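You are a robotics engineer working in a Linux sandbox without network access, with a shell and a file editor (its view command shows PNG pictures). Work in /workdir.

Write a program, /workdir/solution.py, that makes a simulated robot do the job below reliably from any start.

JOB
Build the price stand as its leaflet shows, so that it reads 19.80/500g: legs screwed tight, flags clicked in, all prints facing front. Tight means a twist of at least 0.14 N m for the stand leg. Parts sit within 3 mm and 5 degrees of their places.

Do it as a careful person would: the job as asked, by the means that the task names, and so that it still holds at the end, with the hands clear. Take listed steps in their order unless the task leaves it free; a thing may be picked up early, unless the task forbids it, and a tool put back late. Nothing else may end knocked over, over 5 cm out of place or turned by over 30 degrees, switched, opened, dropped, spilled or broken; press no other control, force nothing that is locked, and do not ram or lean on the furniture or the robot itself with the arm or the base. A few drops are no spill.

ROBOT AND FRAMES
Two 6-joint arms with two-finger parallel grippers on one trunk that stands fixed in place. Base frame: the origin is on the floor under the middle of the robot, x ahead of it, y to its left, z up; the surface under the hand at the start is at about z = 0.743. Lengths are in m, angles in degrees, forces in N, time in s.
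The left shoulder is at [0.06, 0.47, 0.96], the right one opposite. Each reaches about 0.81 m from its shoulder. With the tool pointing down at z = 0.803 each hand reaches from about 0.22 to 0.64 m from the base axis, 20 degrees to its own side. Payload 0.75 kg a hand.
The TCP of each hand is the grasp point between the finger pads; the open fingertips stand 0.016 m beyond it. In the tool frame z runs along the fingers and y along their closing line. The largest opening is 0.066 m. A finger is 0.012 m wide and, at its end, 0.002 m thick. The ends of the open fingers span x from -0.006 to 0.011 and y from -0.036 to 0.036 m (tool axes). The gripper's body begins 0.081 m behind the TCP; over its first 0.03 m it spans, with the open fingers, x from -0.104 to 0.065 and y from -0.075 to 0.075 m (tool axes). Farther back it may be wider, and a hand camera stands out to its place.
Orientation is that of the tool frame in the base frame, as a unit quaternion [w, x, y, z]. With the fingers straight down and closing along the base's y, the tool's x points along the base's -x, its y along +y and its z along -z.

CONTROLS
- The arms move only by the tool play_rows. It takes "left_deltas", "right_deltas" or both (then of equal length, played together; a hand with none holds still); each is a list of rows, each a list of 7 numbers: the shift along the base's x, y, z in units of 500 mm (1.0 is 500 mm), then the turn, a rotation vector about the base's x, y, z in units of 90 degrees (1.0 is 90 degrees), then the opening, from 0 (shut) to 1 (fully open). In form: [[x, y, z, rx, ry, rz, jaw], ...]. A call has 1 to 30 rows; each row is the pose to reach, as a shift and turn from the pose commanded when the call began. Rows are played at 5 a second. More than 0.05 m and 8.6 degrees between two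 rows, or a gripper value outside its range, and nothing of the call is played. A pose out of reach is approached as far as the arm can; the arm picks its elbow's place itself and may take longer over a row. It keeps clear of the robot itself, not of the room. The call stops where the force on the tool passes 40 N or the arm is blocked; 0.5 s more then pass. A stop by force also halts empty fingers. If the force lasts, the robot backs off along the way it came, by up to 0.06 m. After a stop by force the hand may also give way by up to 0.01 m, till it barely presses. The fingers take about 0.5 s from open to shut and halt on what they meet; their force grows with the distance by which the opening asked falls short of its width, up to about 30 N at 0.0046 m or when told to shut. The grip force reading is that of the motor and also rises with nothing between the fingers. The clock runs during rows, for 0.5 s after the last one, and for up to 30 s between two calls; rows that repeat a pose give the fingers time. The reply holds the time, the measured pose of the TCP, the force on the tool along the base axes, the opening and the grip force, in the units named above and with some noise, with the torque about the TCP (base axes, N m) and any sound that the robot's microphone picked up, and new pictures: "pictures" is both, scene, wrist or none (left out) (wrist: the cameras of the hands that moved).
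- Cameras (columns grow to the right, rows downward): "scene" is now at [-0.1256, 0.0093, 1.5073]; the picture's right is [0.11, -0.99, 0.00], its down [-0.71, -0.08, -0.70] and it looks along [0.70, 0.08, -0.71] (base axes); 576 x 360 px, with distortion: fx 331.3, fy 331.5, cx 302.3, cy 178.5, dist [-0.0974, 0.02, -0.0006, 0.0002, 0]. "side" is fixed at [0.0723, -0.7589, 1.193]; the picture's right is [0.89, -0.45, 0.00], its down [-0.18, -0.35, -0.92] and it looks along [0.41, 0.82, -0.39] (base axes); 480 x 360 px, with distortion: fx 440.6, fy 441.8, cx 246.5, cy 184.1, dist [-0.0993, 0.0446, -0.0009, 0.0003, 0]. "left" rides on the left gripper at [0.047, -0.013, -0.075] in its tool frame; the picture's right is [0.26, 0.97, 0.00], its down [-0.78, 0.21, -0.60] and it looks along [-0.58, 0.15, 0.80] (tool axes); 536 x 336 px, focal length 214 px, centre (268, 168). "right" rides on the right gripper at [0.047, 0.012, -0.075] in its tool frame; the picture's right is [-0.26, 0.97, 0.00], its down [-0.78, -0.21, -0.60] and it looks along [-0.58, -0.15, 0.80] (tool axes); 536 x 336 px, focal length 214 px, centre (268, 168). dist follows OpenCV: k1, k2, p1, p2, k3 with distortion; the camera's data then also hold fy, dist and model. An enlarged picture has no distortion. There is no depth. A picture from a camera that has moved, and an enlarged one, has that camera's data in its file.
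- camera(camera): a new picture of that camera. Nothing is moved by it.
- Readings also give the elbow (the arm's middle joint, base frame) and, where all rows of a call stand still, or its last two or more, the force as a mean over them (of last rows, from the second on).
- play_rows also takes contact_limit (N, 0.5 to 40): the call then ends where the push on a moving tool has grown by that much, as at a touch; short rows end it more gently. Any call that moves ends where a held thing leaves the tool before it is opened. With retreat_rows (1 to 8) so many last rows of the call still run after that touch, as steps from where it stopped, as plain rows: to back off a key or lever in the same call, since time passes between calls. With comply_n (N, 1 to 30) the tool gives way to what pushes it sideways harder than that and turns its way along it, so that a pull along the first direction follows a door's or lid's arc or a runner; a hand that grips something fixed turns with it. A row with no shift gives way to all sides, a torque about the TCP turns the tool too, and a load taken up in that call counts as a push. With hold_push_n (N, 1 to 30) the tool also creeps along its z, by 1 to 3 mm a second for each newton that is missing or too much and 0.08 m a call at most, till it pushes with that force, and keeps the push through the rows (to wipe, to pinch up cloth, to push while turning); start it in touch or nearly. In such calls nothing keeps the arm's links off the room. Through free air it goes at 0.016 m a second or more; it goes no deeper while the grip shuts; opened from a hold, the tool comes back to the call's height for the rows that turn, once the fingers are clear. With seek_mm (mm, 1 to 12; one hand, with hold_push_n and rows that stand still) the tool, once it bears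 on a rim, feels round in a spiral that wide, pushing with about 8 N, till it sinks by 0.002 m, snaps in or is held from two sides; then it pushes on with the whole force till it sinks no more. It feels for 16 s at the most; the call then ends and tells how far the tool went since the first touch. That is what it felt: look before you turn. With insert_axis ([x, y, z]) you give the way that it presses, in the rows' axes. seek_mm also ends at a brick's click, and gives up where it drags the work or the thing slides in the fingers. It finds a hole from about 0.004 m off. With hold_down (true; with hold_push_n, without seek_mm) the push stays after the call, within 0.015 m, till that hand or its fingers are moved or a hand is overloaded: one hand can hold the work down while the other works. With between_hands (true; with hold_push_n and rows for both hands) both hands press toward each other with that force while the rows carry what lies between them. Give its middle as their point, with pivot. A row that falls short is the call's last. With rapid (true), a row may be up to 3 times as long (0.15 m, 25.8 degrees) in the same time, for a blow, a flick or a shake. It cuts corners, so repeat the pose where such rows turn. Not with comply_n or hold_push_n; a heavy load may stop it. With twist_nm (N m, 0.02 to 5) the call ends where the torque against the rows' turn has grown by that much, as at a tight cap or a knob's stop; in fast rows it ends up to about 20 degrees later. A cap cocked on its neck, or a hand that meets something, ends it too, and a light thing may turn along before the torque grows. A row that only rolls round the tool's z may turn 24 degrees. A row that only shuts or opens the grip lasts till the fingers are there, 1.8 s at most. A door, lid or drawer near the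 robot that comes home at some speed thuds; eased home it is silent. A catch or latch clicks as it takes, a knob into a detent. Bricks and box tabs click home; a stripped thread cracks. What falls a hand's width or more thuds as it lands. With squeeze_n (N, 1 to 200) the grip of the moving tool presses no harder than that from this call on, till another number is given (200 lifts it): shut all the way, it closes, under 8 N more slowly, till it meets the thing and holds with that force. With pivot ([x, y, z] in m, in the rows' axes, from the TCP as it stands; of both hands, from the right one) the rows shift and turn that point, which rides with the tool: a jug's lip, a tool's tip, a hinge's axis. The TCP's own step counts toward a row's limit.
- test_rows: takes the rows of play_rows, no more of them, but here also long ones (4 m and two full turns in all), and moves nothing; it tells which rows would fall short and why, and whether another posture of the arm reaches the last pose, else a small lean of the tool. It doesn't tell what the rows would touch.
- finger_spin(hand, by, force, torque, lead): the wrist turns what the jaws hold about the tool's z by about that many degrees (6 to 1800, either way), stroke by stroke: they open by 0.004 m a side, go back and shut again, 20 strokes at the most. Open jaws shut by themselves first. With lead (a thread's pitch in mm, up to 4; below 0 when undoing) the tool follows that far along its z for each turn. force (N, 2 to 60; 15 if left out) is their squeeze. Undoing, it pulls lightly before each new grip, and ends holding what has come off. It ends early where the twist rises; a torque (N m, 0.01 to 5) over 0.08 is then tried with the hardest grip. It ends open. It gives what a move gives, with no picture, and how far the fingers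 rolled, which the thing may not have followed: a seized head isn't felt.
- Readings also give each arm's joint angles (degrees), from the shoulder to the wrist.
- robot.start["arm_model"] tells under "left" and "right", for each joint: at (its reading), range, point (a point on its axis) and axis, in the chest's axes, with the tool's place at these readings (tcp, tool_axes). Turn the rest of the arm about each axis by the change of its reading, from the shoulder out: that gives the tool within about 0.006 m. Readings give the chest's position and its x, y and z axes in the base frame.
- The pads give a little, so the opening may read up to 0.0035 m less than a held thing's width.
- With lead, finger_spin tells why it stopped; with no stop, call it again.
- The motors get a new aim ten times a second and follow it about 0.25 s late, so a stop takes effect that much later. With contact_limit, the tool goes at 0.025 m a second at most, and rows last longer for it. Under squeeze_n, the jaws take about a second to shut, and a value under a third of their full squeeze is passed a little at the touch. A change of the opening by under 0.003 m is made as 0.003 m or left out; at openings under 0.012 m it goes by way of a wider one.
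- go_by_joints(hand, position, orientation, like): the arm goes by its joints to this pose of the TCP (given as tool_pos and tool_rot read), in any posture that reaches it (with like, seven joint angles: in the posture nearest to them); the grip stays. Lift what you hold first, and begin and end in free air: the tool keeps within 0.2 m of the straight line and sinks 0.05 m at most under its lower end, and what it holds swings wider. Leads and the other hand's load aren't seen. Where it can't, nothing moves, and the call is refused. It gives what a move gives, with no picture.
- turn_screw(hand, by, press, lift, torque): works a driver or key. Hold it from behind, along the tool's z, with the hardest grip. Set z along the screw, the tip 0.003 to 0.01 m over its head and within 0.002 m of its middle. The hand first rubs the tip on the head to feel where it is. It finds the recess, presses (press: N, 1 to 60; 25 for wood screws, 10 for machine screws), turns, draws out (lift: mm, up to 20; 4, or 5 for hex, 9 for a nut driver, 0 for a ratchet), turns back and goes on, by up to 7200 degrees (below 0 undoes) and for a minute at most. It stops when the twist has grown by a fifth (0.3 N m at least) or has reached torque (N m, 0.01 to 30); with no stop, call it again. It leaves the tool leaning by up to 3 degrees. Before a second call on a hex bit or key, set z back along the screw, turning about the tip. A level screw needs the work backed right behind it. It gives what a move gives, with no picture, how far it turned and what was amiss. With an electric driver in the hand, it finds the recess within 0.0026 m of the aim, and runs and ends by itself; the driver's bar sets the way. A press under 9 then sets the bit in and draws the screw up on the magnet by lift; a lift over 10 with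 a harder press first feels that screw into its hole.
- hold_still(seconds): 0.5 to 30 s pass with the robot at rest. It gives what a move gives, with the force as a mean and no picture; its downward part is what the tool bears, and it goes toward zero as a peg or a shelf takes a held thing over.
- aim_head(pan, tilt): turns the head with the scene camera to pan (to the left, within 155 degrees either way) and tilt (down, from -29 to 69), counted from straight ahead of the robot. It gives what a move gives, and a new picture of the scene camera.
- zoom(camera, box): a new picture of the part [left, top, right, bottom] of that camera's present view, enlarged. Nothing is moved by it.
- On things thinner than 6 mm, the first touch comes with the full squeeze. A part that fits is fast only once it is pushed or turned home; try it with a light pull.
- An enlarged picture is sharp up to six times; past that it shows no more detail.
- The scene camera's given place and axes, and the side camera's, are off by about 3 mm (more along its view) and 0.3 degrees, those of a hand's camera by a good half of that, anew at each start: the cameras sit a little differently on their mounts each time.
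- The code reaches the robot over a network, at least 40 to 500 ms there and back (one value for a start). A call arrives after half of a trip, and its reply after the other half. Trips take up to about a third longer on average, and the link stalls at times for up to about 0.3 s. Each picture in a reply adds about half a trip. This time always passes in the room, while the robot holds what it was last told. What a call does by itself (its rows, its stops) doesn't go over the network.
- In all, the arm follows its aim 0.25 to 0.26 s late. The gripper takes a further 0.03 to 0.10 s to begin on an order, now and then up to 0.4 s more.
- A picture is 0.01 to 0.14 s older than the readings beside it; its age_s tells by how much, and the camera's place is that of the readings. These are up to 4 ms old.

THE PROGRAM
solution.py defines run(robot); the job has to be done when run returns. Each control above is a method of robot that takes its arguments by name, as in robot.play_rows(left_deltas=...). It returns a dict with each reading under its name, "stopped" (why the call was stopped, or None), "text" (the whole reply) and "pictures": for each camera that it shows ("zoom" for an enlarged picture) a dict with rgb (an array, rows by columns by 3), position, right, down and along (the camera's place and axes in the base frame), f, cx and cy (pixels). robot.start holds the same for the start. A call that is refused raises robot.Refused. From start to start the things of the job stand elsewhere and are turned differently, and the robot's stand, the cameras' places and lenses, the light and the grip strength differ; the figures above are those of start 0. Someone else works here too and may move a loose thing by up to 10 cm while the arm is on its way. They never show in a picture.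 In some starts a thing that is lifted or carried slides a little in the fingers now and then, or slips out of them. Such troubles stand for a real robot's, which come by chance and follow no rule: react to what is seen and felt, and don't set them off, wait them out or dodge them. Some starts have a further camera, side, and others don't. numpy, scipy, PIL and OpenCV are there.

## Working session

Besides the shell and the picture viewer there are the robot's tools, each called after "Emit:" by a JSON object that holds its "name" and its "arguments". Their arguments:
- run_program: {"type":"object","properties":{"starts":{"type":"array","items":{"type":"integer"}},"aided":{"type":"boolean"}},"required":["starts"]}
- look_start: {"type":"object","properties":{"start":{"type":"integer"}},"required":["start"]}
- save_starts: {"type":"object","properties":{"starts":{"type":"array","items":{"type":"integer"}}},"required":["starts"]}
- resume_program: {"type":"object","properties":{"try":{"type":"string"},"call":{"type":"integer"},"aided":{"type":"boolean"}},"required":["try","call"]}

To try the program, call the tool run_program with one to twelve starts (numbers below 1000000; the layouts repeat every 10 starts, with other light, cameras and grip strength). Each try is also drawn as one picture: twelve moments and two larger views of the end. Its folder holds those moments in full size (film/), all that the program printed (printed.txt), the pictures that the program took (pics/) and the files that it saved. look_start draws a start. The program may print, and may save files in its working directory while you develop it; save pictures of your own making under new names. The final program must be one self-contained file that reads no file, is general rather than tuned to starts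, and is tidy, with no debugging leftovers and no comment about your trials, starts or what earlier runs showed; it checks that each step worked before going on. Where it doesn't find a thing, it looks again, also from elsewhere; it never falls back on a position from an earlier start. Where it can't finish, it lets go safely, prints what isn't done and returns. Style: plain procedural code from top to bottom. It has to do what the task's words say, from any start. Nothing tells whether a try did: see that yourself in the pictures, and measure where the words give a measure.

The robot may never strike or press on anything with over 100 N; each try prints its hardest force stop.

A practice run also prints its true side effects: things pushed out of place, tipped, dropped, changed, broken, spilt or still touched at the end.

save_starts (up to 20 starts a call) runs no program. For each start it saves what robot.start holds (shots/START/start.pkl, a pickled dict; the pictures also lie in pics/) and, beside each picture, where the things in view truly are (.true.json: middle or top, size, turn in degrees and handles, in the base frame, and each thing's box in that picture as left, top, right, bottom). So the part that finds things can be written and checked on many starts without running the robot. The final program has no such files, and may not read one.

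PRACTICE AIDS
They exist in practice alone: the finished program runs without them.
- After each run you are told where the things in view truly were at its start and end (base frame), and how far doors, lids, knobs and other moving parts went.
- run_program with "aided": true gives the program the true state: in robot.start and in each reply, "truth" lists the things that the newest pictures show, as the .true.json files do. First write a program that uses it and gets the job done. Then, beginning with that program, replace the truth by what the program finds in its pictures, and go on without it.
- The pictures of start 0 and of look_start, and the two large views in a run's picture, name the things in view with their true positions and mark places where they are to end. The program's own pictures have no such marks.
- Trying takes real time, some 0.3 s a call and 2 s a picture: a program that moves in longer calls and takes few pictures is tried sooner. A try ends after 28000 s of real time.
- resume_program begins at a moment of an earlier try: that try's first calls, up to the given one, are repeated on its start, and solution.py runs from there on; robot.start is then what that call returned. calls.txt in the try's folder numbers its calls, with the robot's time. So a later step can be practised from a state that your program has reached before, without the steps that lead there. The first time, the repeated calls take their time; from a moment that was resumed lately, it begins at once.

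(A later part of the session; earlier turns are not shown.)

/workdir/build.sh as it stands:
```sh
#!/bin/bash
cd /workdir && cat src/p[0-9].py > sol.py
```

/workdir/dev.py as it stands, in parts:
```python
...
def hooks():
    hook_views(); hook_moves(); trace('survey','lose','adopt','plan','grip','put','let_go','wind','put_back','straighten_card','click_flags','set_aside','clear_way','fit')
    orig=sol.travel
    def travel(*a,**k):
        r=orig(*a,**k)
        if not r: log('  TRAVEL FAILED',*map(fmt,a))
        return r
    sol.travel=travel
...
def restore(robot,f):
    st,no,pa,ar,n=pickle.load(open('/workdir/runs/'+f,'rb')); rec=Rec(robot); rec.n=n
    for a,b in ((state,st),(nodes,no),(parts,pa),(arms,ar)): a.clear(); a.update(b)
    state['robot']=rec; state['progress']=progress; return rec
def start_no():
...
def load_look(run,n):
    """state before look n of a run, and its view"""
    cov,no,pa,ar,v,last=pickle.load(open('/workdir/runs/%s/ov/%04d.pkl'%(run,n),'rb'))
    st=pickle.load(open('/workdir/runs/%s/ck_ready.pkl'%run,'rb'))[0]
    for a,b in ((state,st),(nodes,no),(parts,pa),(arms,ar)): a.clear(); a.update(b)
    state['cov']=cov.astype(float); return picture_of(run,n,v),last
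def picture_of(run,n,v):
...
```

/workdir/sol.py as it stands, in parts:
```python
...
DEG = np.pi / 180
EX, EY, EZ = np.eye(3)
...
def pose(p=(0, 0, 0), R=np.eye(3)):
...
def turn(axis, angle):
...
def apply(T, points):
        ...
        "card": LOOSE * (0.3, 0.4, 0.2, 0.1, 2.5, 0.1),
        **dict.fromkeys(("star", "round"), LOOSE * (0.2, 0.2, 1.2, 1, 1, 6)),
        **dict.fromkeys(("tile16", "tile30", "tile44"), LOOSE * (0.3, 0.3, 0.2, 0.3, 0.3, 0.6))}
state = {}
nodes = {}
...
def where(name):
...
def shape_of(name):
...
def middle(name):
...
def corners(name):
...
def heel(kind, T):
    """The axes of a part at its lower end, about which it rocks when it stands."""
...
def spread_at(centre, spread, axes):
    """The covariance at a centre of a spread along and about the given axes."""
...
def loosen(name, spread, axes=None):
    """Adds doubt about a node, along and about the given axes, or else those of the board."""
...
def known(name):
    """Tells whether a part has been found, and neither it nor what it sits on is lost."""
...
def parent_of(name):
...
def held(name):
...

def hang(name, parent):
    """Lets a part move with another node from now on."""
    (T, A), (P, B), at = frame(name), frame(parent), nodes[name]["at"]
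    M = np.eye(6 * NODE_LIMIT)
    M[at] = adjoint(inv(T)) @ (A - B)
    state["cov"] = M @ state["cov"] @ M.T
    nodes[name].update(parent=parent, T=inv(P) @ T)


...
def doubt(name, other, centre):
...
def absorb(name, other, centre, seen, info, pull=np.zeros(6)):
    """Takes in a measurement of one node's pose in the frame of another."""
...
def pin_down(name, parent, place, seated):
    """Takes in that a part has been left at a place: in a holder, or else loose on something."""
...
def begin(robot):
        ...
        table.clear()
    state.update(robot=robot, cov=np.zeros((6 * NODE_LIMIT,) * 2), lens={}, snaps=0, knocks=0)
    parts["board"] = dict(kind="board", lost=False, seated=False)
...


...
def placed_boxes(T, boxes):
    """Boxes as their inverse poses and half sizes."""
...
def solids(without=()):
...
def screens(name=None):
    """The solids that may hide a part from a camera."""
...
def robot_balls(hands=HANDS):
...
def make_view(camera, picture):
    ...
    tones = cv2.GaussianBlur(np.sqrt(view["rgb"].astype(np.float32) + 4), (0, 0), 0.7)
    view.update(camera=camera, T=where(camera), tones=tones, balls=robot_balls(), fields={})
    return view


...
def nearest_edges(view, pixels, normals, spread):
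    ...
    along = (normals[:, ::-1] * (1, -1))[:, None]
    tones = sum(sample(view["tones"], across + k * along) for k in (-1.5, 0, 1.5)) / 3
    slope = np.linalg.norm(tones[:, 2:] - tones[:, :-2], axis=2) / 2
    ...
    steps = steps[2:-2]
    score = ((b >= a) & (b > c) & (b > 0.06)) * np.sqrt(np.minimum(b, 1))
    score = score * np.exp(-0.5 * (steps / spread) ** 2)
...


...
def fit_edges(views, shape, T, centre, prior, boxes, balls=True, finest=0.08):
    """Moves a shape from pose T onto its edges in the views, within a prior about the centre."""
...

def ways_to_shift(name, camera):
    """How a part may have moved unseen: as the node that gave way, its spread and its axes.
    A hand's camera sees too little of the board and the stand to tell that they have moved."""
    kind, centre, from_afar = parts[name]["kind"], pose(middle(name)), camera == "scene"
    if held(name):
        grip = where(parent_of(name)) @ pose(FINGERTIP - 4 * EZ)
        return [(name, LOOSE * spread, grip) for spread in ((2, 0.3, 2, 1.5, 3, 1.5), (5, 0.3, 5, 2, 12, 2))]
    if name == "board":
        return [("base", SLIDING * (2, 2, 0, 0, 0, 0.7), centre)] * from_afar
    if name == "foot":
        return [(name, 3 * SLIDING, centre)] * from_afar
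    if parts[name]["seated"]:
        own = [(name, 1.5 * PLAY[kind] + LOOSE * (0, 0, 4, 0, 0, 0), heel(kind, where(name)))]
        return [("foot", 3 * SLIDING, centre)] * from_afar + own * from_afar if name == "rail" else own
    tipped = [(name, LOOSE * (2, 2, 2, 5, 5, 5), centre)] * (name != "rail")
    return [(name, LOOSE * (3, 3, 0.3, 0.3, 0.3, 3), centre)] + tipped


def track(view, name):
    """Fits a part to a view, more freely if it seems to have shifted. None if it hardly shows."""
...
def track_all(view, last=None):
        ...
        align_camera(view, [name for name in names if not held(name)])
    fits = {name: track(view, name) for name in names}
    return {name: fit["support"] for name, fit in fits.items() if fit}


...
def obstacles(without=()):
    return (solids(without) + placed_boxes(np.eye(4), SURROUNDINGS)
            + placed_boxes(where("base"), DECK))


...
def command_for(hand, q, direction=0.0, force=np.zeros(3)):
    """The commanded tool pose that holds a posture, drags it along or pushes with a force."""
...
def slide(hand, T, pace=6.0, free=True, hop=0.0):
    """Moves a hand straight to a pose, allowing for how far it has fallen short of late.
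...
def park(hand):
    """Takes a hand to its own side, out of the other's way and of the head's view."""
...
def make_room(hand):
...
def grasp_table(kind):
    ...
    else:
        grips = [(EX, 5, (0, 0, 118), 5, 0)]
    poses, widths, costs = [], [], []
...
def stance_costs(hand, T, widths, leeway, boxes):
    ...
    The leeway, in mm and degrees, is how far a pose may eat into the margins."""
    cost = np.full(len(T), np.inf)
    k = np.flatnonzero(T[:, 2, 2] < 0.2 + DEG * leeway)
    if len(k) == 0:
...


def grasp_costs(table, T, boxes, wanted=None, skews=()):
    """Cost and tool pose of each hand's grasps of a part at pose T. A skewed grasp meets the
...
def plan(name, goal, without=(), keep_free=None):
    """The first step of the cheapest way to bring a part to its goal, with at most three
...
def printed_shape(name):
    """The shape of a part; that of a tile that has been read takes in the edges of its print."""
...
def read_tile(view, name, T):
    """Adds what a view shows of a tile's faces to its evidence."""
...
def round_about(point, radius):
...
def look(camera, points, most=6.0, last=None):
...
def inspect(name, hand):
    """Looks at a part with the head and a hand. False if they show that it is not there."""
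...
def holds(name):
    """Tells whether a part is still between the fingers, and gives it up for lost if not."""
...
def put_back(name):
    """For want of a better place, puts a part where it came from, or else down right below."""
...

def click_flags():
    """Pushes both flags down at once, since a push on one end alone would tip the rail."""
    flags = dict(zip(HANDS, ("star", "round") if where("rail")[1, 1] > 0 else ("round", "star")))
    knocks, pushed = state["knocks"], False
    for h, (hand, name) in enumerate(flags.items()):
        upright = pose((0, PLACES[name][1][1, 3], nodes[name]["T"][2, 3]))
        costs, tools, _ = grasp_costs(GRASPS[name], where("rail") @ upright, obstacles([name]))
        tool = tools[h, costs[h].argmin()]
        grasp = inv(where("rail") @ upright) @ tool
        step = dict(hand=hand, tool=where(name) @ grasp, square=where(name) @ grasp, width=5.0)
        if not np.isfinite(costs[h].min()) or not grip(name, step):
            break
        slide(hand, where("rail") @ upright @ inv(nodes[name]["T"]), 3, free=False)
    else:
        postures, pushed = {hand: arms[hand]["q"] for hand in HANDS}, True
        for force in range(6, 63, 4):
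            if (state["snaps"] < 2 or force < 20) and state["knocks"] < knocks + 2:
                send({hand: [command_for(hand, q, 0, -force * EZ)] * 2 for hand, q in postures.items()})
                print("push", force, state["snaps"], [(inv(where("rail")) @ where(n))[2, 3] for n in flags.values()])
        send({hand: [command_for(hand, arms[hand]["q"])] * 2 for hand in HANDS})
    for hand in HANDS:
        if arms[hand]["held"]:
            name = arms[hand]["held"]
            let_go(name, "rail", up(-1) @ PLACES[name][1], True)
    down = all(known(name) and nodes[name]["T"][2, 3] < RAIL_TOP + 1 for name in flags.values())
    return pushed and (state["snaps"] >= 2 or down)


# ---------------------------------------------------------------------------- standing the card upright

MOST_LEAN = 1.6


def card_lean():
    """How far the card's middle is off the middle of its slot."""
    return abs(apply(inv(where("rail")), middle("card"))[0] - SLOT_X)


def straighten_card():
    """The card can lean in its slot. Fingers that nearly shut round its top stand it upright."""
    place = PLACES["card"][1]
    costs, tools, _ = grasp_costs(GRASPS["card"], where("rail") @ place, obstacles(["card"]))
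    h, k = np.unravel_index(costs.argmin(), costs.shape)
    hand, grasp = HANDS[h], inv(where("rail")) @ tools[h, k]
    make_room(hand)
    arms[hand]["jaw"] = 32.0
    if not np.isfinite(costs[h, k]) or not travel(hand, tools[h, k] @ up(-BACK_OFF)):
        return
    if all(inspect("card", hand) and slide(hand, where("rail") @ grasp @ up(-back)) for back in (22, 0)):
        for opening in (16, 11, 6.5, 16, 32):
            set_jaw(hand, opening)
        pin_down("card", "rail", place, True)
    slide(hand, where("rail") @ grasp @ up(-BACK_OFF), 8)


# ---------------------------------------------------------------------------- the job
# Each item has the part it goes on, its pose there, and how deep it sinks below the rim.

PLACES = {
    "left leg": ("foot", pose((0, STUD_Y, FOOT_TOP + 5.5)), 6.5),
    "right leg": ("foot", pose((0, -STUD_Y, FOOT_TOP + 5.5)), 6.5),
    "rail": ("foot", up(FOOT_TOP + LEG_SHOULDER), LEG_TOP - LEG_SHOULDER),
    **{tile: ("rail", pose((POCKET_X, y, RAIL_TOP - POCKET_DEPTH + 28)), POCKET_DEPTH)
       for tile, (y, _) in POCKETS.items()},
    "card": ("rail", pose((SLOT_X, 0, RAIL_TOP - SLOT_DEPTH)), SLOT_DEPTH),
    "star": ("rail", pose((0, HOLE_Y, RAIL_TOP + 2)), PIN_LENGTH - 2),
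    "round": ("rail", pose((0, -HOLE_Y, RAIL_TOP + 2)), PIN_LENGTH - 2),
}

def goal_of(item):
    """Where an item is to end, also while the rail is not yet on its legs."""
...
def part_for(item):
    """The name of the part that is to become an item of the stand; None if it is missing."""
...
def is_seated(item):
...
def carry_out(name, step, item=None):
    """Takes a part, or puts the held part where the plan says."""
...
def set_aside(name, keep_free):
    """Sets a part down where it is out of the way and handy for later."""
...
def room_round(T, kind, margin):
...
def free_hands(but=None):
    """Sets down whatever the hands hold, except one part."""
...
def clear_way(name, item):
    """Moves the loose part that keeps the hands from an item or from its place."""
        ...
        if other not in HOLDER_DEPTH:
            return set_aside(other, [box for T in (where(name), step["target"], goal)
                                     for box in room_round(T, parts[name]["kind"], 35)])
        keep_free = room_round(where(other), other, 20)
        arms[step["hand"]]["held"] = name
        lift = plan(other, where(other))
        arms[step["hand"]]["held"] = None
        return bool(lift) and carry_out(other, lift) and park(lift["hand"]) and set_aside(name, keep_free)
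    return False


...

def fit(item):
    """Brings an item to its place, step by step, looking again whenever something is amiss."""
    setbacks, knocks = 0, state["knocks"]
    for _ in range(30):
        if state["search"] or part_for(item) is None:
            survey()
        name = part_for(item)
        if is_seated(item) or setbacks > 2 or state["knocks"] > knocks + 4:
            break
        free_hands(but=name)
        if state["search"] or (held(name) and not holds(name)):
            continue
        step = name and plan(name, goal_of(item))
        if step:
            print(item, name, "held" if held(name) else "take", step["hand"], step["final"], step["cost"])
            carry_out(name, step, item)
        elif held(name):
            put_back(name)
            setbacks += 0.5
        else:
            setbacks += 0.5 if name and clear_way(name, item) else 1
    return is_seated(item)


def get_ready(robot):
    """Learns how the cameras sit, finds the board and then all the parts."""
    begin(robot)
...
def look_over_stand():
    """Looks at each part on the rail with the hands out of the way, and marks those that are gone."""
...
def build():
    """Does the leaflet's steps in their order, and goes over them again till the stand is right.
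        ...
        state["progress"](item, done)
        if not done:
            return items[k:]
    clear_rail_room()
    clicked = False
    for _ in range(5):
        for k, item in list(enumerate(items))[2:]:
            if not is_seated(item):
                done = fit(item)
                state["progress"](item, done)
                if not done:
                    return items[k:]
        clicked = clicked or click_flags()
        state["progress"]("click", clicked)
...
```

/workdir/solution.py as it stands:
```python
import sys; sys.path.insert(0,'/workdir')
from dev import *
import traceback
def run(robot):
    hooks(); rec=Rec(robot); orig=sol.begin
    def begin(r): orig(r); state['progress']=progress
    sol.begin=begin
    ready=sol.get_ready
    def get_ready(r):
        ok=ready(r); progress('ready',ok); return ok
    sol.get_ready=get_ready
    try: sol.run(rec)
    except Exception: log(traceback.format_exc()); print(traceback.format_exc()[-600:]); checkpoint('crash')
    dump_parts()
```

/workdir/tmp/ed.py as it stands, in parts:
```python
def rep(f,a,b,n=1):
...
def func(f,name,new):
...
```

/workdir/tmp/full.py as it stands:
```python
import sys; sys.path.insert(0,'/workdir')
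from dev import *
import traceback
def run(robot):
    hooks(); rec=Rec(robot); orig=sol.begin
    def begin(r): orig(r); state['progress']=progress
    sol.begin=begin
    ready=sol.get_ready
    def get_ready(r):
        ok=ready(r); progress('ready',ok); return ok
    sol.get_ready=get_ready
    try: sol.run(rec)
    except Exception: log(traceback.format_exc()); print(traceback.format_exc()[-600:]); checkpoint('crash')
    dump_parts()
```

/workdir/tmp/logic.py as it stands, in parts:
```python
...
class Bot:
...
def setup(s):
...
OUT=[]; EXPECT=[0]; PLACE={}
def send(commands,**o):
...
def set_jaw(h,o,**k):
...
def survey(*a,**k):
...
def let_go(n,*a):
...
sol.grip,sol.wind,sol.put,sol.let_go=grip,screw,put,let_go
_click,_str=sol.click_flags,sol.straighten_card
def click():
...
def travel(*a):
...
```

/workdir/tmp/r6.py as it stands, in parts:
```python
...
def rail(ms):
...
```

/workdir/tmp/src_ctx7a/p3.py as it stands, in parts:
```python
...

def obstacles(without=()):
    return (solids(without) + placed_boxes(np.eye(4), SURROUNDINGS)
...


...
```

View /workdir/tmp/a.png

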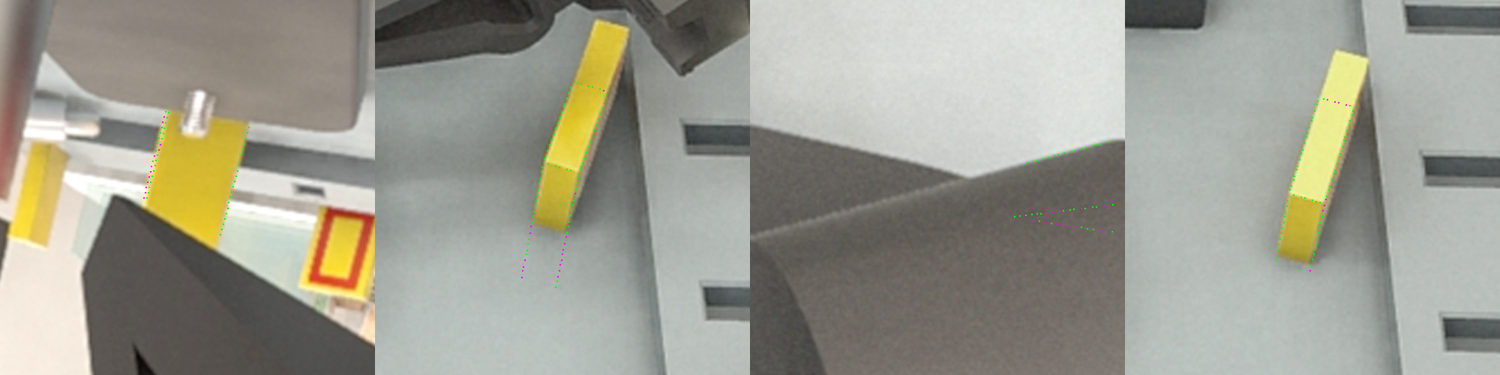

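```bash
cd /workdir && cp -r src tmp/src_ctx8a && cat tmp/ed.py && cd tmp && cat > e81.py <<'E'
from ed import *
rep('p2','''    view.update(camera=camera, T=where(camera), tones=tones, balls=robot_balls(), fields={})''',
'''    grain = np.median(np.linalg.norm(tones[::3, 2:] - tones[::3, :-2], axis=2)) / 2
    view.update(camera=camera, T=where(camera), tones=tones, grain=grain, balls=robot_balls(), fields={})''')
rep('p2','''for k in (-1.5, 0, 1.5)) / 3''','''for k in (-3, -1.5, 0, 1.5, 3)) / 5''')
rep('p2','''(b > 0.06))''','''(b > max(0.05, 1.5 * view["grain"])))''')
rep('p2','''LOOSE * (0.2, 0.2, 1.2, 1, 1, 6))''','''LOOSE * (0.2, 0.2, 1.2, 1.6, 1.6, 6))''')
func('p2','ways_to_shift','''def ways_to_shift(name, camera):
    """How a part may have moved unseen: as the node that gave way, its spread and its axes.
    A hand's camera cannot tell that the board or the stand has moved, or how high a part sits."""
    kind, centre, from_afar = parts[name]["kind"], pose(middle(name)), camera == "scene"
    if held(name):
        grip = where(parent_of(name)) @ pose(FINGERTIP - 4 * EZ)
        return [(name, LOOSE * spread, grip) for spread in ((2, 0.3, 2, 1.5, 3, 1.5), (5, 0.3, 5, 2, 12, 2))]
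    if name == "board":
        return [("base", SLIDING * (2, 2, 0, 0, 0, 0.7), centre)] * from_afar
    if name == "foot":
        return [(name, 3 * SLIDING, centre)] * from_afar
    if parts[name]["seated"]:
        rocked, axes = PLAY[kind] * (0, 0, 0, 1.5, 1.5, 1.5), heel(kind, where(name))
        first = [("foot", 3 * SLIDING, centre)] * from_afar if name == "rail" else [(name, rocked, axes)]
        return first + [(name, rocked + (0.3, 0.3, 4, 0, 0, 0), axes)] * from_afar
    tipped = [(name, LOOSE * (2, 2, 2, 5, 5, 5), centre)] * (name != "rail")
    return [(name, LOOSE * (3, 3, 0.3, 0.3, 0.3, 3), centre)] + tipped
''')
func('p2','track','''def track(view, name, may_shift=True):
    """Fits a part to a view, more freely if it seems to have shifted. None if it hardly shows."""
    camera, shape, boxes = view["camera"], printed_shape(name), screens(name)
    view["T"], T, centre = where(camera), where(name), middle(name)
    prior = doubt(name, camera, centre)
    fit = fit_edges([view], shape, T, centre, prior, boxes)
    if fit is None:
        return None
    if may_shift and (fit["support"] < (0.6 if name == "board" else 0.73) or fit["surprise"] > 20):
        least = 0.86 if name.startswith("tile") and is_loose(name) else 0.7
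        for node, spread, axes in ways_to_shift(name, camera):
            again = fit_edges([view], shape, T, centre, prior + spread_at(centre, spread, axes), boxes)
            if again and again["support"] > least and again["surprise"] < 20 and (
                    again["support"] > fit["support"] + 0.15 or fit["surprise"] > 20):
                loosen(node, spread, axes)
                fit = again
                break
    if fit["support"] > 0.55 and fit["surprise"] < 30:
        if fit["support"] > 0.7:
            read_tile(view, name, fit["T"])
        absorb(name, camera, centre, inv(view["T"]) @ fit["T"], fit["info"], fit["pull"])
        view["T"] = where(camera)
    return fit
''')
rep('p2','''    fits = {name: track(view, name) for name in names}
    return {name: fit["support"] for name, fit in fits.items() if fit}''',
'''    fits = {name: track(view, name, name == last or not is_loose(name)) for name in names}
    return {name: fit["support"] * (fit["surprise"] < 30 or not is_loose(name))
            for name, fit in fits.items() if fit}''')
rep('p2','''def hang(name, parent):''','''def is_loose(name):
    """Tells whether a part stands or lies about, neither held nor in a holder."""
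    return name not in ("board", "foot") and not held(name) and not parts[name]["seated"]


def hang(name, parent):''')
rep('p2','''snaps=0, knocks=0)''','''snaps=0, knocks=0,
                 daring=False)''')
rep('p3','''    return (solids(without) + placed_boxes(np.eye(4), SURROUNDINGS)
            + placed_boxes(where("base"), DECK))''','''    """All that the hands keep off. Small loose parts topple easily and get a wider berth."""
    boxes = placed_boxes(np.eye(4), SURROUNDINGS) + placed_boxes(where("base"), DECK)
    for name in (name for name in parts if name not in without):
        berth = 3.0 * (is_loose(name) and name != "rail" and not state["daring"])
        boxes += placed_boxes(where(name), shape_of(name)["boxes"] + np.tile([-berth, berth], 3))
    return boxes''')
rep('p4','''        grips = [(EX, 5, (0, 0, 118), 5, 0)]''','''        grips = [(EX, 5, (0, 0, 118), 5, 0), (EY, 14, (0, 0, 30), 3, 6)]''')
rep('p4','''    cost = np.full(len(T), np.inf)
    k = np.flatnonzero(T[:, 2, 2] < 0.2''','''    cost, leeway = np.full(len(T), np.inf), np.maximum(leeway, 1.2 * state["daring"])
    k = np.flatnonzero(T[:, 2, 2] < 0.2''')
func('p6','click_flags','''def click_flags():
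    """Pushes both flags down at once, since a push on one end alone would tip the rail."""
    def height(name):
        return (inv(where("rail")) @ where(name))[2, 3]

    flags = dict(zip(HANDS, ("star", "round") if where("rail")[1, 1] > 0 else ("round", "star")))
    knocks, pushed = state["knocks"], False
    for h, (hand, name) in enumerate(flags.items()):
        place = where("rail") @ PLACES[name][1]
        costs, tools, _ = grasp_costs(GRASPS[name], place, obstacles([name]))
        k = costs[h].argmin()
        tool = where(name) @ inv(place) @ tools[h, k]
        step = dict(hand=hand, tool=tool, square=tool, width=GRASPS[name]["width"][k])
        if not np.isfinite(costs[h, k]) or not grip(name, step):
            break
        upright = pose((0, PLACES[name][1][1, 3], height(name)))
        slide(hand, where("rail") @ upright @ inv(nodes[name]["T"]), 3, free=False)
    else:
        postures, pushed = {hand: arms[hand]["q"] for hand in HANDS}, True
        for force in range(6, 63, 4):
            if (state["snaps"] < 2 or force < 20) and state["knocks"] < knocks + 2:
                send({hand: [command_for(hand, q, 0, -force * EZ)] * 2 for hand, q in postures.items()})
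                print("push", force, state["snaps"], [height(n) for n in flags.values()])
        send({hand: [command_for(hand, arms[hand]["q"])] * 2 for hand in HANDS})
    for name in flags.values():
        if held(name) and holds(name):
            look("scene", corners(name), 5, name)
            if height(name) < RAIL_TOP + 7:
                let_go(name, "rail", up(-1) @ PLACES[name][1], True)
    down = all(known(name) and height(name) < RAIL_TOP + 1 for name in flags.values())
    return pushed and (state["snaps"] >= 2 or down)
''')
func('p6','card_lean','''def card_lean():
    """Looks afresh how far the card's middle is behind the middle of its slot."""
    pin_down("card", "rail", PLACES["card"][1], True)
    look("scene", round_about(middle("card"), 130), 5, "card")
    return apply(inv(where("rail")), middle("card"))[0] - SLOT_X
''')
func('p6','straighten_card','''def straighten_card():
    """The card can lean in its slot. Fingers that nearly shut round its top stand it upright."""
    costs, tools, _ = grasp_costs(GRASPS["card"], where("rail") @ PLACES["card"][1], obstacles(["card"]))
    h, k = np.unravel_index(costs.argmin(), costs.shape)
    hand, grasp = HANDS[h], inv(where("rail")) @ tools[h, k]
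    make_room(hand)
    arms[hand]["jaw"] = 32.0
    if not np.isfinite(costs[h, k]) or not travel(hand, tools[h, k] @ up(-BACK_OFF)):
        return
    if all(inspect("card", hand) and slide(hand, where("rail") @ grasp @ up(-back)) for back in (22, 0)):
        for opening in (16, 11, 6.5):
            set_jaw(hand, opening)
        for _ in range(3):
            lean = card_lean()
            print("lean in the fingers", lean)
            if not 0.5 < abs(lean) < 4:
                break
            slide(hand, pose(-1.8 * lean * where("rail")[:3, 0]) @ where(hand), 1, free=False)
        for opening in (11, 16, 32):
            set_jaw(hand, opening)
    slide(hand, where("rail") @ grasp @ up(-BACK_OFF), 8)


def stand_card_upright():
    for _ in range(4):
        if not is_seated("card") or abs(card_lean()) < MOST_LEAN:
            return is_seated("card")
        straighten_card()
    return is_seated("card") and abs(card_lean()) < MOST_LEAN
''')
rep('p7','''            return set_aside(other, [box for T in (where(name), step["target"], goal)
                                     for box in room_round(T, parts[name]["kind"], 35)])
        keep_free = room_round(where(other), other, 20)
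        arms[step["hand"]]["held"] = name
        lift = plan(other, where(other))
        arms[step["hand"]]["held"] = None
        return bool(lift) and carry_out(other, lift) and park(lift["hand"]) and set_aside(name, keep_free)
    return False''','''            moved = set_aside(other, [box for T in (where(name), step["target"], goal)
                                      for box in room_round(T, parts[name]["kind"], 35)])
        else:
            keep_free = room_round(where(other), other, 20)
            arms[step["hand"]]["held"] = name
            lift = plan(other, where(other))
            arms[step["hand"]]["held"] = None
            moved = bool(lift) and carry_out(other, lift) and park(lift["hand"]) and set_aside(name, keep_free)
        if moved or state["search"] or any(map(held, parts)):
            return moved
    return False''')
func('p7','fit','''def fit(item):
    """Brings an item to its place, step by step, looking again whenever something is amiss.
    Where no way is found, things are moved aside, and after that the margins are narrowed."""
    setbacks, knocks = 0, state["knocks"]
    for _ in range(30):
        if state["search"] or part_for(item) is None:
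            survey()
        name = part_for(item)
        if is_seated(item) or setbacks > 3 or state["knocks"] > knocks + 4:
            break
        state["daring"] = setbacks >= 1
        free_hands(but=name)
        if state["search"] or (held(name) and not holds(name)):
            continue
        step = name and plan(name, goal_of(item))
        if step:
            print(item, name, "held" if held(name) else "take", step["hand"], step["final"], step["cost"])
            carry_out(name, step, item)
        elif held(name):
            put_back(name)
            setbacks += 0.5
        else:
            setbacks += 0.4 if name and clear_way(name, item) else 1
    state["daring"] = False
    return is_seated(item)
''')
rep('p7','''                if not done:
                    return items[k:]
        clicked = clicked or click_flags()
        state["progress"]("click", clicked)
        look_over_stand()
        if is_seated("card") and card_lean() > MOST_LEAN:
            straighten_card()
            look_over_stand()
            state["progress"]("straight", card_lean())
        checks = {item: is_seated(item) for item in items[2:]}
        checks["clicking the flags in"] = clicked
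        checks["standing the card upright"] = known("card") and card_lean() <= MOST_LEAN''',
'''                if not done:
                    return items[k:]
                if item == "card":
                    stand_card_upright()
        clicked = clicked or click_flags()
        state["progress"]("click", clicked)
        upright = stand_card_upright()
        look_over_stand()
        state["progress"]("straight", upright)
        checks = {item: is_seated(item) for item in items[2:]}
        checks["clicking the flags in"] = clicked
        checks["standing the card upright"] = upright and checks["card"] and abs(card_lean()) < MOST_LEAN''')
E
python3 e81.py; cd ..; cat tmp/logic.py; cat tmp/d7.py | head -50
```

```text
def rep(f,a,b,n=1):
    p='/workdir/src/%s.py'%f; s=open(p).read()
    assert s.count(a)>=1,('missing',f,a[:60])
    assert n==0 or s.count(a)==n,('count',f,s.count(a),a[:60])
    open(p,'w').write(s.replace(a,b))
def func(f,name,new):
    import re
    p='/workdir/src/%s.py'%f; s=open(p).read()
    m=re.search(r'^def %s\(.*?(?=^\S|\Z)'%name,s[:],re.S|re.M) 
    i=s.index('def %s('%name); j=i+1
    m=re.search(r'\n\n\n(?=\S)',s[i:]); j=i+m.start() if m else len(s.rstrip('\n'))
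    if not new.strip(): open(p,'w').write(s[:i]+s[j+3:]); return
    open(p,'w').write(s[:i]+new.strip('\n')+s[j:])
"""kinematic dry run: perfect robot, no vision"""
from dev import *
import os, traceback
os.makedirs('/workdir/tmp/w',exist_ok=True)
class Bot:
    n=0; Refused=ValueError
    def hold_still(s,**k): return {}
def setup(s):
    st,no,pa,ar=pickle.load(open('/workdir/data/found%d.pkl'%s,'rb'))
    for a,b in ((state,st),(nodes,no),(parts,pa),(arms,ar)): a.clear(); a.update(b)
    state.update(robot=Bot(),snaps=0,knocks=0,search=False,reply=dict(clock=0),progress=lambda i,d:(log('PROGRESS',i,d),OUT.append('%s%s'%(i.replace(' ','')[:5],'' if d or i=='straight' else '!!'))))
    for h in HANDS:
        T=pose((270,430*SIDE[h],1090))@turn(EY,180*DEG); sol.note_joints(h,joints_for(h,T)); arms[h].update(held=None,opening=66,jaw=66,command=None,aim=None,trim=np.zeros(6)); nodes[h]['T']=np.eye(4)
OUT=[]; EXPECT=[0]; PLACE={}
def send(commands,**o):
    state['robot'].n+=1; state['reply']['clock']+=1+0.2*len(list(commands.values())[0])
    for h,c in commands.items():
        q=joints_for(h,c[-1]); assert joint_room(q)>-5*DEG,q/DEG
        sol.note_joints(h,q)
        if not arms[h]['held'] or arms[h]['jaw']>0: arms[h]['opening']=arms[h]['jaw']
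    if 'twist_nm' in o:
        for n in parts:
            if parent_of(n)=='foot' and n.startswith('leg') and np.linalg.norm(middle(n)-where(list(commands)[0])[:3,3])<60: nodes[n]['T'][2,3]=12.5
        return 'torque'
    if len(commands)==2: state['snaps']+=1
def set_jaw(h,o,**k):
    arms[h]['jaw']=float(np.clip(o,0,66)); arms[h]['opening']=arms[h]['jaw'] or EXPECT[0]-1
sol.send=send; sol.set_jaw=set_jaw; sol.command_for=lambda h,q,*a,**k: links(h,q)[6]
sol.look=lambda *a,**k:{}; sol.all_in_place=lambda: True; sol.tighten=lambda h,a:0.2 if EXPECT[0]==18 else 0.3
def survey(*a,**k):
    for h in HANDS: sol.park(h)
    state['search']=False
sol.survey=survey
_grip,_screw,_put,_let=sol.grip,sol.wind,sol.put,sol.let_go
def grip(n,step,*a): EXPECT[0]=step['width']; OUT.append(step['hand'][0]); return _grip(n,step,*a)
def screw(*a): EXPECT[0]=a[2]['width']; r=_screw(*a); OUT.append('w%.1f'%r); return r
def put(n,parent,place,depth): PLACE[n]=place; return _put(n,parent,place,depth)
def let_go(n,*a):
    _let(n,*a)
    if n in PLACE: nodes[n]['T']=PLACE.pop(n).copy()
    elif n in('star','round'): nodes[n]['T']=PLACES[n][1]@up(-1.6)
sol.grip,sol.wind,sol.put,sol.let_go=grip,screw,put,let_go
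_click,_str=sol.click_flags,sol.straighten_card
def click():
    r=_click(); nodes['card']['T']=PLACES['card'][1]@turn(EY,3.3*DEG); return r
def straighten():
    n=state['robot'].n; _str()
    if state['robot'].n>n+3: nodes['card']['T']=PLACES['card'][1].copy()
sol.click_flags,sol.straighten_card=click,straighten
hook_moves(); trace('lose','plan','grip','put','screw','click_flags','set_aside','clear_way','fit')
_tr=sol.travel
def travel(*a):
    r=_tr(*a)
    if not r: log('  TRAVEL FAILED',*map(fmt,a)); OUT.append('T?')
    return r
sol.travel=travel
if __name__=='__main__':
    for s in [int(a) for a in sys.argv[1:]] or range(30,40):
        os.makedirs('/workdir/tmp/w/%d'%s,exist_ok=True); os.chdir('/workdir/tmp/w/%d'%s); open('log.txt','w'); setup(s); OUT.clear(); t=time.time()
        try: OUT.append(str(sol.build()))
        except Exception: print(traceback.format_exc()[-700:])
        print(s,' '.join(OUT),'%.0fs'%(time.time()-t),flush=True)
from emu import *
import os; os.makedirs('/workdir/tmp/w',exist_ok=True); os.chdir('/workdir/tmp/w')
hook_views(); SNAP[0]=False
_ad=sol.adopt
def adopt(v,f): AD.append('%s/%s %.2f/%.2f/%.2f'%(f['kind'],f['rest'][:3],f['fit']['support'],f['outline'],f['mark'])); _ad(v,f)
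AD=[]; sol.adopt=adopt
for s in [int(a) for a in sys.argv[1:]]:
    open('log.txt','w'); t0=time.time(); e=Emu(s); begin(e); state['lens']['scene']=e.start['pictures']['scene']; state['search']=False
    add_node('base','board',np.eye(4))
    assert all(calibrate_mount(h) for h in HANDS)
    e.goto(0); assert find_board(np.array([450.,0,750]))
    for x in ():
        for y in (-140,140): look('scene',round_about(np.array([x,y,0]),130))
    for k in range(len(e.D['shots'])):
        cam=e.goto(k); v=snap(cam,box_round(cam,WORK_AREA)); f=sol.track_all(v); print(cam,{k:round(x,2) for k,x in f.items() if x<0.75},end=' ')
        for kinds in SEARCH_ORDER: find_in(v,kinds,np.array([(0,0,0),(0,200,0),(0,-200,0),(190,0,0)][k],float))
        print('missing',[k for k in COUNTS if missing(k)],'weak',[a for a in AD if float(a.split('/')[-2])<1.05 or float(a.split('/')[-1])<1.45]); AD.clear()
    tp=truth_parts(s); print(s,' '.join('%s:%d/%d/%d'%(t,np.linalg.norm(middle(n)-tp[t][1][:3,3]),angle(inv(tp[t][1])@where(n))/DEG,best_reading(n)[2]) for t in TILES for n in [tile_named(t)] if n),'%.0fs'%(time.time()-t0))
    pickle.dump((dict(cov=state['cov'],lens=state['lens']),nodes,parts,arms),open('/workdir/data/found%d.pkl'%s,'wb'))
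```

```bash
cd /workdir && python3 - <<'E'
s=open('tmp/logic.py').read()
a=s.index("def click():"); b=s.index("sol.click_flags,sol.straighten_card=")
s=s[:a]+'''LEAN=[0]
def click():
    r=_click(); LEAN[0]=3.3; return r
def straighten():
    n=state['robot'].n; _str()
    if state['robot'].n>n+3: LEAN[0]=0; OUT.append('S')
def look(cam,pts,most=6,last=None):
    if last=='card' and parent_of('card')=='rail': nodes['card']['T']=PLACES['card'][1]@turn(EY,LEAN[0]*DEG)
    return {}
sol.look=look
'''+s[b:]
s=s.replace("state.update(robot=Bot(),","state.update(daring=False,robot=Bot(),")
open('tmp/logic.py','w').write(s)
s=open('dev.py').read()
s=s.replace("state['cov']=cov.astype(float);","state['cov']=cov.astype(float); state.setdefault('daring',False);").replace("state['robot']=rec;","state.setdefault('daring',False); state['robot']=rec;")
s=s.replace("'straighten_card','click_flags'","'straighten_card','card_lean','click_flags'")
open('dev.py','w').write(s)
E
./build.sh; (./py tmp/d7.py 30 31 32 33 34 > tmp/o1.txt 2>&1; ./py tmp/logic.py 30 31 32 33 34 > tmp/o3.txt 2>&1) & sleep 3; (./py tmp/d7.py 35 36 37 38 39 > tmp/o2.txt 2>&1;  ./py tmp/logic.py 35 36 37 38 39 > tmp/o4.txt 2>&1); wait; grep -h "^3" tmp/o1.txt tmp/o2.txt; grep -h "missing" tmp/o1.txt tmp/o2.txt | cut -c1-200 | grep -v "{} missing \[\] weak \[\]"; cat tmp/o3.txt tmp/o4.txt
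```

```text
30 yuan:0/0/25 one:0/0/3 nine:0/1/8 point:0/0/17 eight:0/0/1 zero:2/1/5 weight:0/0/6 three:0/0/12 five:0/0/12 seven:0/0/23 35s
31 yuan:0/0/15 one:0/0/30 nine:1/1/10 point:0/0/15 eight:1/1/12 zero:0/0/15 weight:0/0/5 three:0/0/12 five:0/0/12 seven:0/0/23 35s
32 yuan:1/0/3 one:0/1/12 nine:0/0/1 point:0/0/15 eight:0/0/4 zero:0/0/15 weight:0/0/7 three:0/0/12 five:0/0/11 seven:0/0/21 34s
33 yuan:1/7/21 one:3/0/15 nine:0/0/11 point:0/0/15 eight:0/0/17 zero:0/0/19 weight:0/0/7 three:0/0/12 five:0/0/12 seven:0/0/23 35s
34 yuan:0/0/14 one:0/0/16 nine:0/9/10 point:0/0/14 eight:1/1/10 zero:0/0/6 weight:0/0/6 three:0/0/12 five:0/0/11 seven:0/0/25 34s
35 yuan:0/0/2 one:6/11/1 nine:6/174/0 point:0/0/17 eight:0/2/10 zero:0/1/4 weight:0/0/6 three:0/0/12 five:0/0/12 seven:0/0/22 36s
36 yuan:0/0/15 one:0/0/1 nine:0/0/2 point:0/0/15 eight:0/0/4 zero:1/179/0 weight:0/0/7 three:0/0/12 five:0/0/12 seven:0/0/25 34s
37 yuan:0/0/5 one:1/0/13 nine:0/0/2 point:0/0/15 eight:0/2/2 zero:4/0/4 weight:0/0/6 three:0/0/12 five:0/0/11 seven:0/0/24 38s
38 yuan:0/0/5 one:0/0/3 nine:0/0/0 point:0/0/15 eight:0/0/5 zero:1/17/22 weight:0/0/7 three:0/0/12 five:0/0/12 seven:0/0/24 37s
39 yuan:0/0/15 one:0/0/5 nine:0/0/3 point:0/0/15 eight:0/1/1 zero:0/0/16 weight:0/0/7 three:0/0/13 five:0/0/6 seven:0/0/25 33s
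scene {} missing ['tile30'] weak ['card/boa 0.99/0.75/1.57', 'leg/lyi 0.93/0.77/1.57', 'leg/lyi 0.82/0.62/1.34']
left camera {'card': np.float64(0.71), 'star': np.float64(0.59), 'leg 1': np.float64(0.74)} missing ['tile30'] weak []
right camera {'round': np.float64(0.57)} missing ['tile30'] weak []
scene {} missing [] weak ['card/boa 0.99/0.75/1.56', 'leg/lyi 0.87/0.65/1.41', 'leg/lyi 0.80/0.56/1.27']
left camera {'card': np.float64(0.65), 'star': np.float64(0.72), 'leg 0': np.float64(0.54)} missing [] weak []
right camera {'round': np.float64(0.66), 'leg 1': np.float64(0.65)} missing [] weak []
left camera {'round': np.float64(0.62), 'leg 1': np.float64(0.66), 'tile30 6': np.float64(0.73)} missing [] weak []
scene {} missing [] weak ['card/boa 1.00/0.77/1.58', 'leg/lyi 0.86/0.61/1.36', 'leg/lyi 0.87/0.57/1.35']
left camera {'star': np.float64(0.68), 'leg 1': np.float64(0.74), 'tile30 5': np.float64(0.56)} missing [] weak []
right camera {'leg 0': np.float64(0.68)} missing [] weak []
left camera {'board': np.float64(0.7), 'leg 0': np.float64(0.6), 'tile30 3': np.float64(0.72)} missing [] weak []
scene {} missing [] weak ['card/boa 0.99/0.86/1.62', 'leg/lyi 0.91/0.79/1.57', 'leg/lyi 0.91/0.76/1.54']
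left camera {'card': np.float64(0.71), 'star': np.float64(0.65)} missing [] weak []
right camera {'round': np.float64(0.69), 'tile30 7': np.float64(0.69)} missing [] weak []
left camera {'foot': np.float64(0.66)} missing [] weak []
scene {} missing [] weak ['card/boa 0.99/0.86/1.62', 'leg/lyi 0.89/0.67/1.44', 'leg/lyi 0.90/0.80/1.57']
left camera {'card': np.float64(0.61), 'star': np.float64(0.74)} missing [] weak []
right camera {'foot': np.float64(0.75)} missing [] weak []
left camera {'board': np.float64(0.7)} missing [] weak []
scene {} missing [] weak ['card/boa 0.99/0.89/1.63', 'leg/lyi 0.81/0.65/1.35', 'leg/lyi 0.88/0.73/1.49']
left camera {'leg 0': np.float64(0.61)} missing [] weak []
right camera {'round': np.float64(0.65), 'tile30 5': np.float64(0.6)} missing [] weak []
scene {} missing [] weak ['card/boa 0.96/0.73/1.53', 'leg/lyi 0.93/0.77/1.58', 'leg/lyi 0.77/0.66/1.33']
left camera {'star': np.float64(0.69), 'leg 1': np.float64(0.73)} missing [] weak []
right camera {'card': np.float64(0.67), 'round': np.float64(0.7), 'tile30 5': np.float64(0.53), 'tile30 7': np.float64(0.72)} missing [] weak []
scene {} missing [] weak ['card/boa 1.00/0.84/1.61', 'leg/lyi 0.87/0.73/1.48', 'leg/lyi 0.87/0.74/1.49']
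left camera {'board': np.float64(0.74), 'card': np.float64(0.57), 'star': np.float64(0.67), 'leg 0': np.float64(0.57)} missing [] weak []
right camera {'board': np.float64(0.74), 'card': np.float64(0.72)} missing [] weak []
scene {} missing [] weak ['card/boa 1.00/0.80/1.60', 'leg/lyi 0.91/0.74/1.52', 'leg/lyi 0.90/0.76/1.53']
left camera {'star': np.float64(0.74), 'leg 0': np.float64(0.68)} missing [] weak []
right camera {'round': np.float64(0.74)} missing [] weak []
scene {} missing [] weak ['card/boa 1.00/0.94/1.67', 'leg/lyi 0.91/0.81/1.59', 'leg/lyi 0.83/0.67/1.39']
left camera {'card': np.float64(0.69), 'star': np.float64(0.69), 'leg 0': np.float64(0.65)} missing [] weak []
right camera {'card': np.float64(0.68), 'round': np.float64(0.73)} missing [] weak []
left camera {'board': np.float64(0.68)} missing [] weak []
30 l l w0.2 w0.3 leftl r w0.2 w0.3 right r rail r r r yuan r one r nine r point l r eight l r r zero l weigh r card l star r round l r click S strai [] 37s
31 l l w0.2 w0.3 leftl r r w0.2 w0.3 right r rail l yuan l l l l one r nine r point l eight r zero l weigh r card l star r round l r click S strai [] 43s
32 l l w0.2 w0.3 leftl r r w0.2 w0.3 right l rail r yuan l one r nine r point l l eight r zero l weigh l card l star r round l r click S strai [] 16s
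33 l w0.2 w0.3 leftl r w0.2 w0.3 right r rail r r yuan l one r nine r point l l l eight r r r r zero l weigh r card l star r round l r click S strai [] 63s
34 l w0.2 w0.3 leftl l l r r w0.2 w0.3 right l rail l yuan l one r r l nine r l point l eight l zero l weigh l card l star r round l r click S strai [] 36s
35 r l r w0.2 w0.3 leftl r w0.2 w0.3 right r r rail r yuan l r one r r r nine r point r eight r zero l r weigh r card l star r round l r click S strai [] 34s
36 l w0.2 w0.3 leftl r w0.2 w0.3 right r rail r r yuan l one l nine r point l eight r r r zero l weigh r card l star r round l r click S strai [] 29s
37 l w0.2 w0.3 leftl r w0.2 w0.3 right r rail r yuan l one r nine r point l l eight r zero l r weigh r card l star r round l r click S strai [] 17s
38 l l w0.2 w0.3 leftl r w0.2 w0.3 right r l l rail r l yuan l one l nine r l point l eight r r r zero l weigh l card l star r round l r click S strai [] 29s
39 l w0.2 w0.3 leftl r w0.2 w0.3 right l rail l yuan l one r nine r l point l eight r zero l weigh l card l star r round l r click S strai [] 15s
```

```bash
cd /workdir && for c in "31 one" "33 zero" "34 right" "35 left"; do set -- $c; awk "/fit $2/{f=1} /PROGRESS $2/{f=0} f" tmp/w/$1/log.txt | grep -E "^#+ [0-9]+ t=.* (grip|put|set_aside|clear_way)|-> (False|None)" | cut -c1-175; echo; done
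```

```text
## 80 t=278 grip tile30 6 {hand=left tool=[ 179.6  219.4   11.6 -175.2   -9.   -30.6] width=30.00 cost=33.95 target=[  60.   130.     5.   100.8   41.8 -100.8] final=False} <f
## 84 t=292 put tile30 6 board [  60.   130.     5.   100.8   41.8 -100.8] 0
## 89 t=310 grip tile30 6 {hand=left tool=[ 58.4 128.4  21.  166.3  68.9  -0. ] width=30.00 cost=21.21 target=[ 60.  130.    5.  -35.2  84.9  35.2] final=False} <function carr
## 93 t=326 put tile30 6 board [ 60.  130.    5.  -35.2  84.9  35.2] 0
## 98 t=343 grip tile30 6 {hand=left tool=[  78.3  149.8   17.7   60.1 -140.4   21.8] width=30.00 cost=12.82 target=[120. 160.  28.  -0.  -0. -90.] final=False} <function carr
## 102 t=354 put tile30 6 board [120. 160.  28.  -0.  -0. -90.] 0
## 107 t=370 grip tile30 6 {hand=left tool=[117.8 161.   60.  175.   -0.   -0. ] width=10.00 cost=1.54 target=[-33.6  68.  109.8   0.    0.    0. ] final=True} <function carry
## 111 t=383 put tile30 6 rail [-9.  68.  47.8  0.   0.   0. ] 14.20

## 131 t=444 grip tile30 6 {hand=right tool=[ 195.3 -199.9   11.1 -175.1  -16.6  -31. ] width=30.00 cost=27.03 target=[  60.  -140.     5.  -100.8   41.8  100.8] final=False} 
## 136 t=465 put tile30 6 board [  60.  -140.     5.  -100.8   41.8  100.8] 0
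## 141 t=483 grip tile30 6 {hand=right tool=[  49.6 -129.6   21.   -68.9 -166.3   -0. ] width=30.00 cost=17.28 target=[  60.  -140.     5.    35.2   84.9  -35.2] final=False} 
## 145 t=494 put tile30 6 board [  60.  -140.     5.    35.2   84.9  -35.2] 0
## 150 t=511 grip tile30 6 {hand=right tool=[  76.3 -156.3   20.  -151.2   62.6   40.5] width=30.00 cost=10.29 target=[  60. -140.   28.    0.    0.   60.] final=False} <funct
## 154 t=522 put tile30 6 board [  60. -140.   28.    0.    0.   60.] 0
## 159 t=540 grip tile30 6 {hand=right tool=[  58.1 -138.9   60.   173.9  -46.6    0. ] width=10.00 cost=0.06 target=[-33.5 -54.1 109.8   0.    0.    0. ] final=True} <functio
## 163 t=559 put tile30 6 rail [ -9.  -54.   47.8   0.    0.    0. ] 14.20

## 20 plan -> None cpu 0
## 20 t=76 clear_way leg 0 right leg
### 20 plan -> None cpu 1
### 20 plan -> None cpu 0
### 20 plan -> None cpu 0
### 20 plan -> None cpu 0
### 20 t=76 set_aside tile30 4 [[[ 82.3 174.5 -11.9   0.    0.    0. ] [70.79 58.6  53.14]] [[-13.7 150.  -10.3   0.    0.    0. ] [67.9  49.   52.53]] [[ 24.7  80.2 -49.    0
#### 20 t=76 grip tile30 4 {hand=left tool=[ -79.3 -136.7   57.2  128.8 -115.3   12. ] width=30.00 cost=6.19 target=[-60. 150.  28.   0.   0.   0.] final=False} <function carr
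#### 24 t=92 put tile30 4 board [-60. 150.  28.   0.   0.   0.] 0
## 29 plan -> None cpu 1
## 29 t=112 clear_way leg 0 right leg
### 29 t=112 set_aside tile30 5 [[[ 82.3 174.5 -11.9   0.    0.    0. ] [70.79 58.6  53.14]] [[-13.7 150.  -10.3   0.    0.    0. ] [67.9  49.   52.53]] [[ 24.7  80.2 -49.    
#### 29 t=112 grip tile30 5 {hand=left tool=[ -10.6 -160.5   59.6   52.7  151.6   -9.3] width=10.00 cost=6.51 target=[-135.  140.   28.    0.    0.  150.] final=False} <functi
#### 33 t=127 put tile30 5 board [-135.  140.   28.    0.    0.  150.] 0
## 38 t=140 grip leg 0 {hand=right tool=[ -75.5 -172.3   22.1   27.  -170.3    1.8] width=18 cost=9.26 target=[  45.  -150.    13.9 -134.4    0.   119.7] final=False} <functio
## 43 t=158 put leg 0 board [  15.  -120.    13.9   74.1   74.1  -66. ] 0
## 48 t=172 grip leg 0 {hand=right tool=[  15.  -161.2   19.1  -99.8   99.8   43. ] width=18 cost=2.43 target=[-24.7 -80.2  17.5   0.    0.   -0. ] final=True} <function carry
## 52 t=188 put leg 0 foot [  0.  -80.   17.5   0.    0.    0. ] 6.50

## 0 plan -> None cpu 1
## 0 t=0 clear_way leg 0 left leg
### 0 t=0 set_aside tile30 7 [[[ 102.2 -142.3  -12.     0.     0.     0. ] [65.32 69.94 52.41]] [[ -15.  -148.7  -10.3    0.     0.     0. ] [49.   67.9  52.53]] [[ 24.6 -80.1
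#### 0 t=0 grip tile30 7 {hand=right tool=[ -29.7  160.6   55.1 -167.8  -24.   -46.9] width=30.00 cost=6.03 target=[  30. -160.   28.    0.    0.   90.] final=False} <function
#### 4 t=16 put tile30 7 board [  30. -160.   28.    0.    0.   90.] 0
## 9 t=36 grip leg 0 {hand=left tool=[-100.5  144.7   20.7   73.1 -140.4   15.3] width=18 cost=9.70 target=[ 15.  180.   13.9  74.1  74.1 -66. ] final=False} <function carry_o
## 14 t=53 put leg 0 board [ 15.  180.   13.9  74.1  74.1 -66. ] 0
## 19 t=66 grip leg 0 {hand=right tool=[ 15.  138.8  19.1 -99.8  99.8  43. ] width=18 cost=3.14 target=[-24.6  80.1  17.5   0.    0.   -0.1] final=True} <function carry_out.<l
## 24 t=84 put leg 0 foot [ 0.  80.  17.5  0.   0.   0. ] 6.50
```

```bash
cd /workdir && sed -i 's/berth = 3.0 \* (/berth = BERTH * (/' src/p3.py && sed -i 's/^def obstacles(without=()):/BERTH = 2.0\n\n\ndef obstacles(without=()):/' src/p3.py && ./build.sh && cat > tmp/lg2.py <<'E'
import sys,os; sys.path.insert(0,'/workdir/tmp')
from logic import *
sol.BERTH=float(sys.argv[1])
for s in range(30,40):
    d='/workdir/tmp/w/b%s_%d'%(sys.argv[1],s); os.makedirs(d,exist_ok=True); os.chdir(d); open('log.txt','w'); setup(s); OUT.clear()
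    OUT.append(str(sol.build())); print(s,sum(o in'lr' for o in OUT),' '.join(o for o in OUT if o[0]!='w' or o=='weigh'),flush=True)
E
(./py tmp/lg2.py 2 > tmp/o1.txt 2>&1) & sleep 3; ./py tmp/lg2.py 0 > tmp/o2.txt 2>&1; wait; cat tmp/o1.txt tmp/o2.txt
```

```text
30 21 l l leftl r right r rail r r r yuan r one r nine r point l r eight l r r zero l weigh r card l star r round l r click S strai []
31 21 l l leftl r r right r rail r l yuan l l l l one r nine r point l eight r zero l weigh r card l star r round l r click S strai []
32 18 l l leftl r r right l rail r yuan l one r nine r point l l eight r zero l weigh l card l star r round l r click S strai []
33 21 l leftl r right r rail r r yuan l one r nine r point l l l eight r r r r zero l weigh r card l star r round l r click S strai []
34 21 l leftl l l r r right l rail l yuan l one r r l nine r l point l eight l zero l weigh l card l star r round l r click S strai []
35 23 l l l r leftl r right r r rail r yuan l l one r r r nine r point l eight r zero l r weigh r card l star r round l r click S strai []
36 18 l leftl r right r rail r r yuan l one l nine r point l eight r r r zero l weigh r card l star r round l r click S strai []
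37 17 l leftl r right r rail r yuan l one r nine r point l l eight r zero l r weigh r card l star r round l r click S strai []
38 22 l l leftl r right r l l rail r l yuan l one l nine r l point l eight r r r zero l weigh l card l star r round l r click S strai []
39 16 l leftl r right l rail l yuan l one r nine r l point l eight r zero l weigh l card l star r round l r click S strai []
30 21 l l leftl r right r rail r r r yuan r one r nine r point l r eight l r r zero l weigh r card l star r round l r click S strai []
31 21 l l leftl r r right r rail r l yuan l l l l one r nine r point l eight r zero l weigh r card l star r round l r click S strai []
32 18 l l leftl r right l rail r yuan l one r r nine r point l l eight r zero l weigh l card l star r round l r click S strai []
33 21 l leftl r right r rail r r yuan l one r nine r point l l l eight r r r r zero l weigh r card l star r round l r click S strai []
34 21 l leftl l r r right r l rail l yuan l one r r l nine r l point l eight l zero l weigh l card l star r round l r click S strai []
35 22 r l r leftl r right r r rail r yuan l l one r r r nine r point r eight r zero l r weigh r card l star r round l r click S strai []
36 18 l leftl r right r rail r r yuan l one l nine r point l eight r r r zero l weigh r card l star r round l r click S strai []
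37 17 l leftl r right r rail r yuan l one r nine r point l l eight r zero l r weigh r card l star r round l r click S strai []
38 22 l l leftl r right r l l rail r l yuan l one l nine r l point l eight r r r zero l weigh l card l star r round l r click S strai []
39 16 l leftl r right l rail l yuan l one r nine r l point l eight r zero l weigh l card l star r round l r click S strai []
```

```bash
cd /workdir && ./build.sh && cp tmp/full.py solution.py
```

```text
(no output)
```

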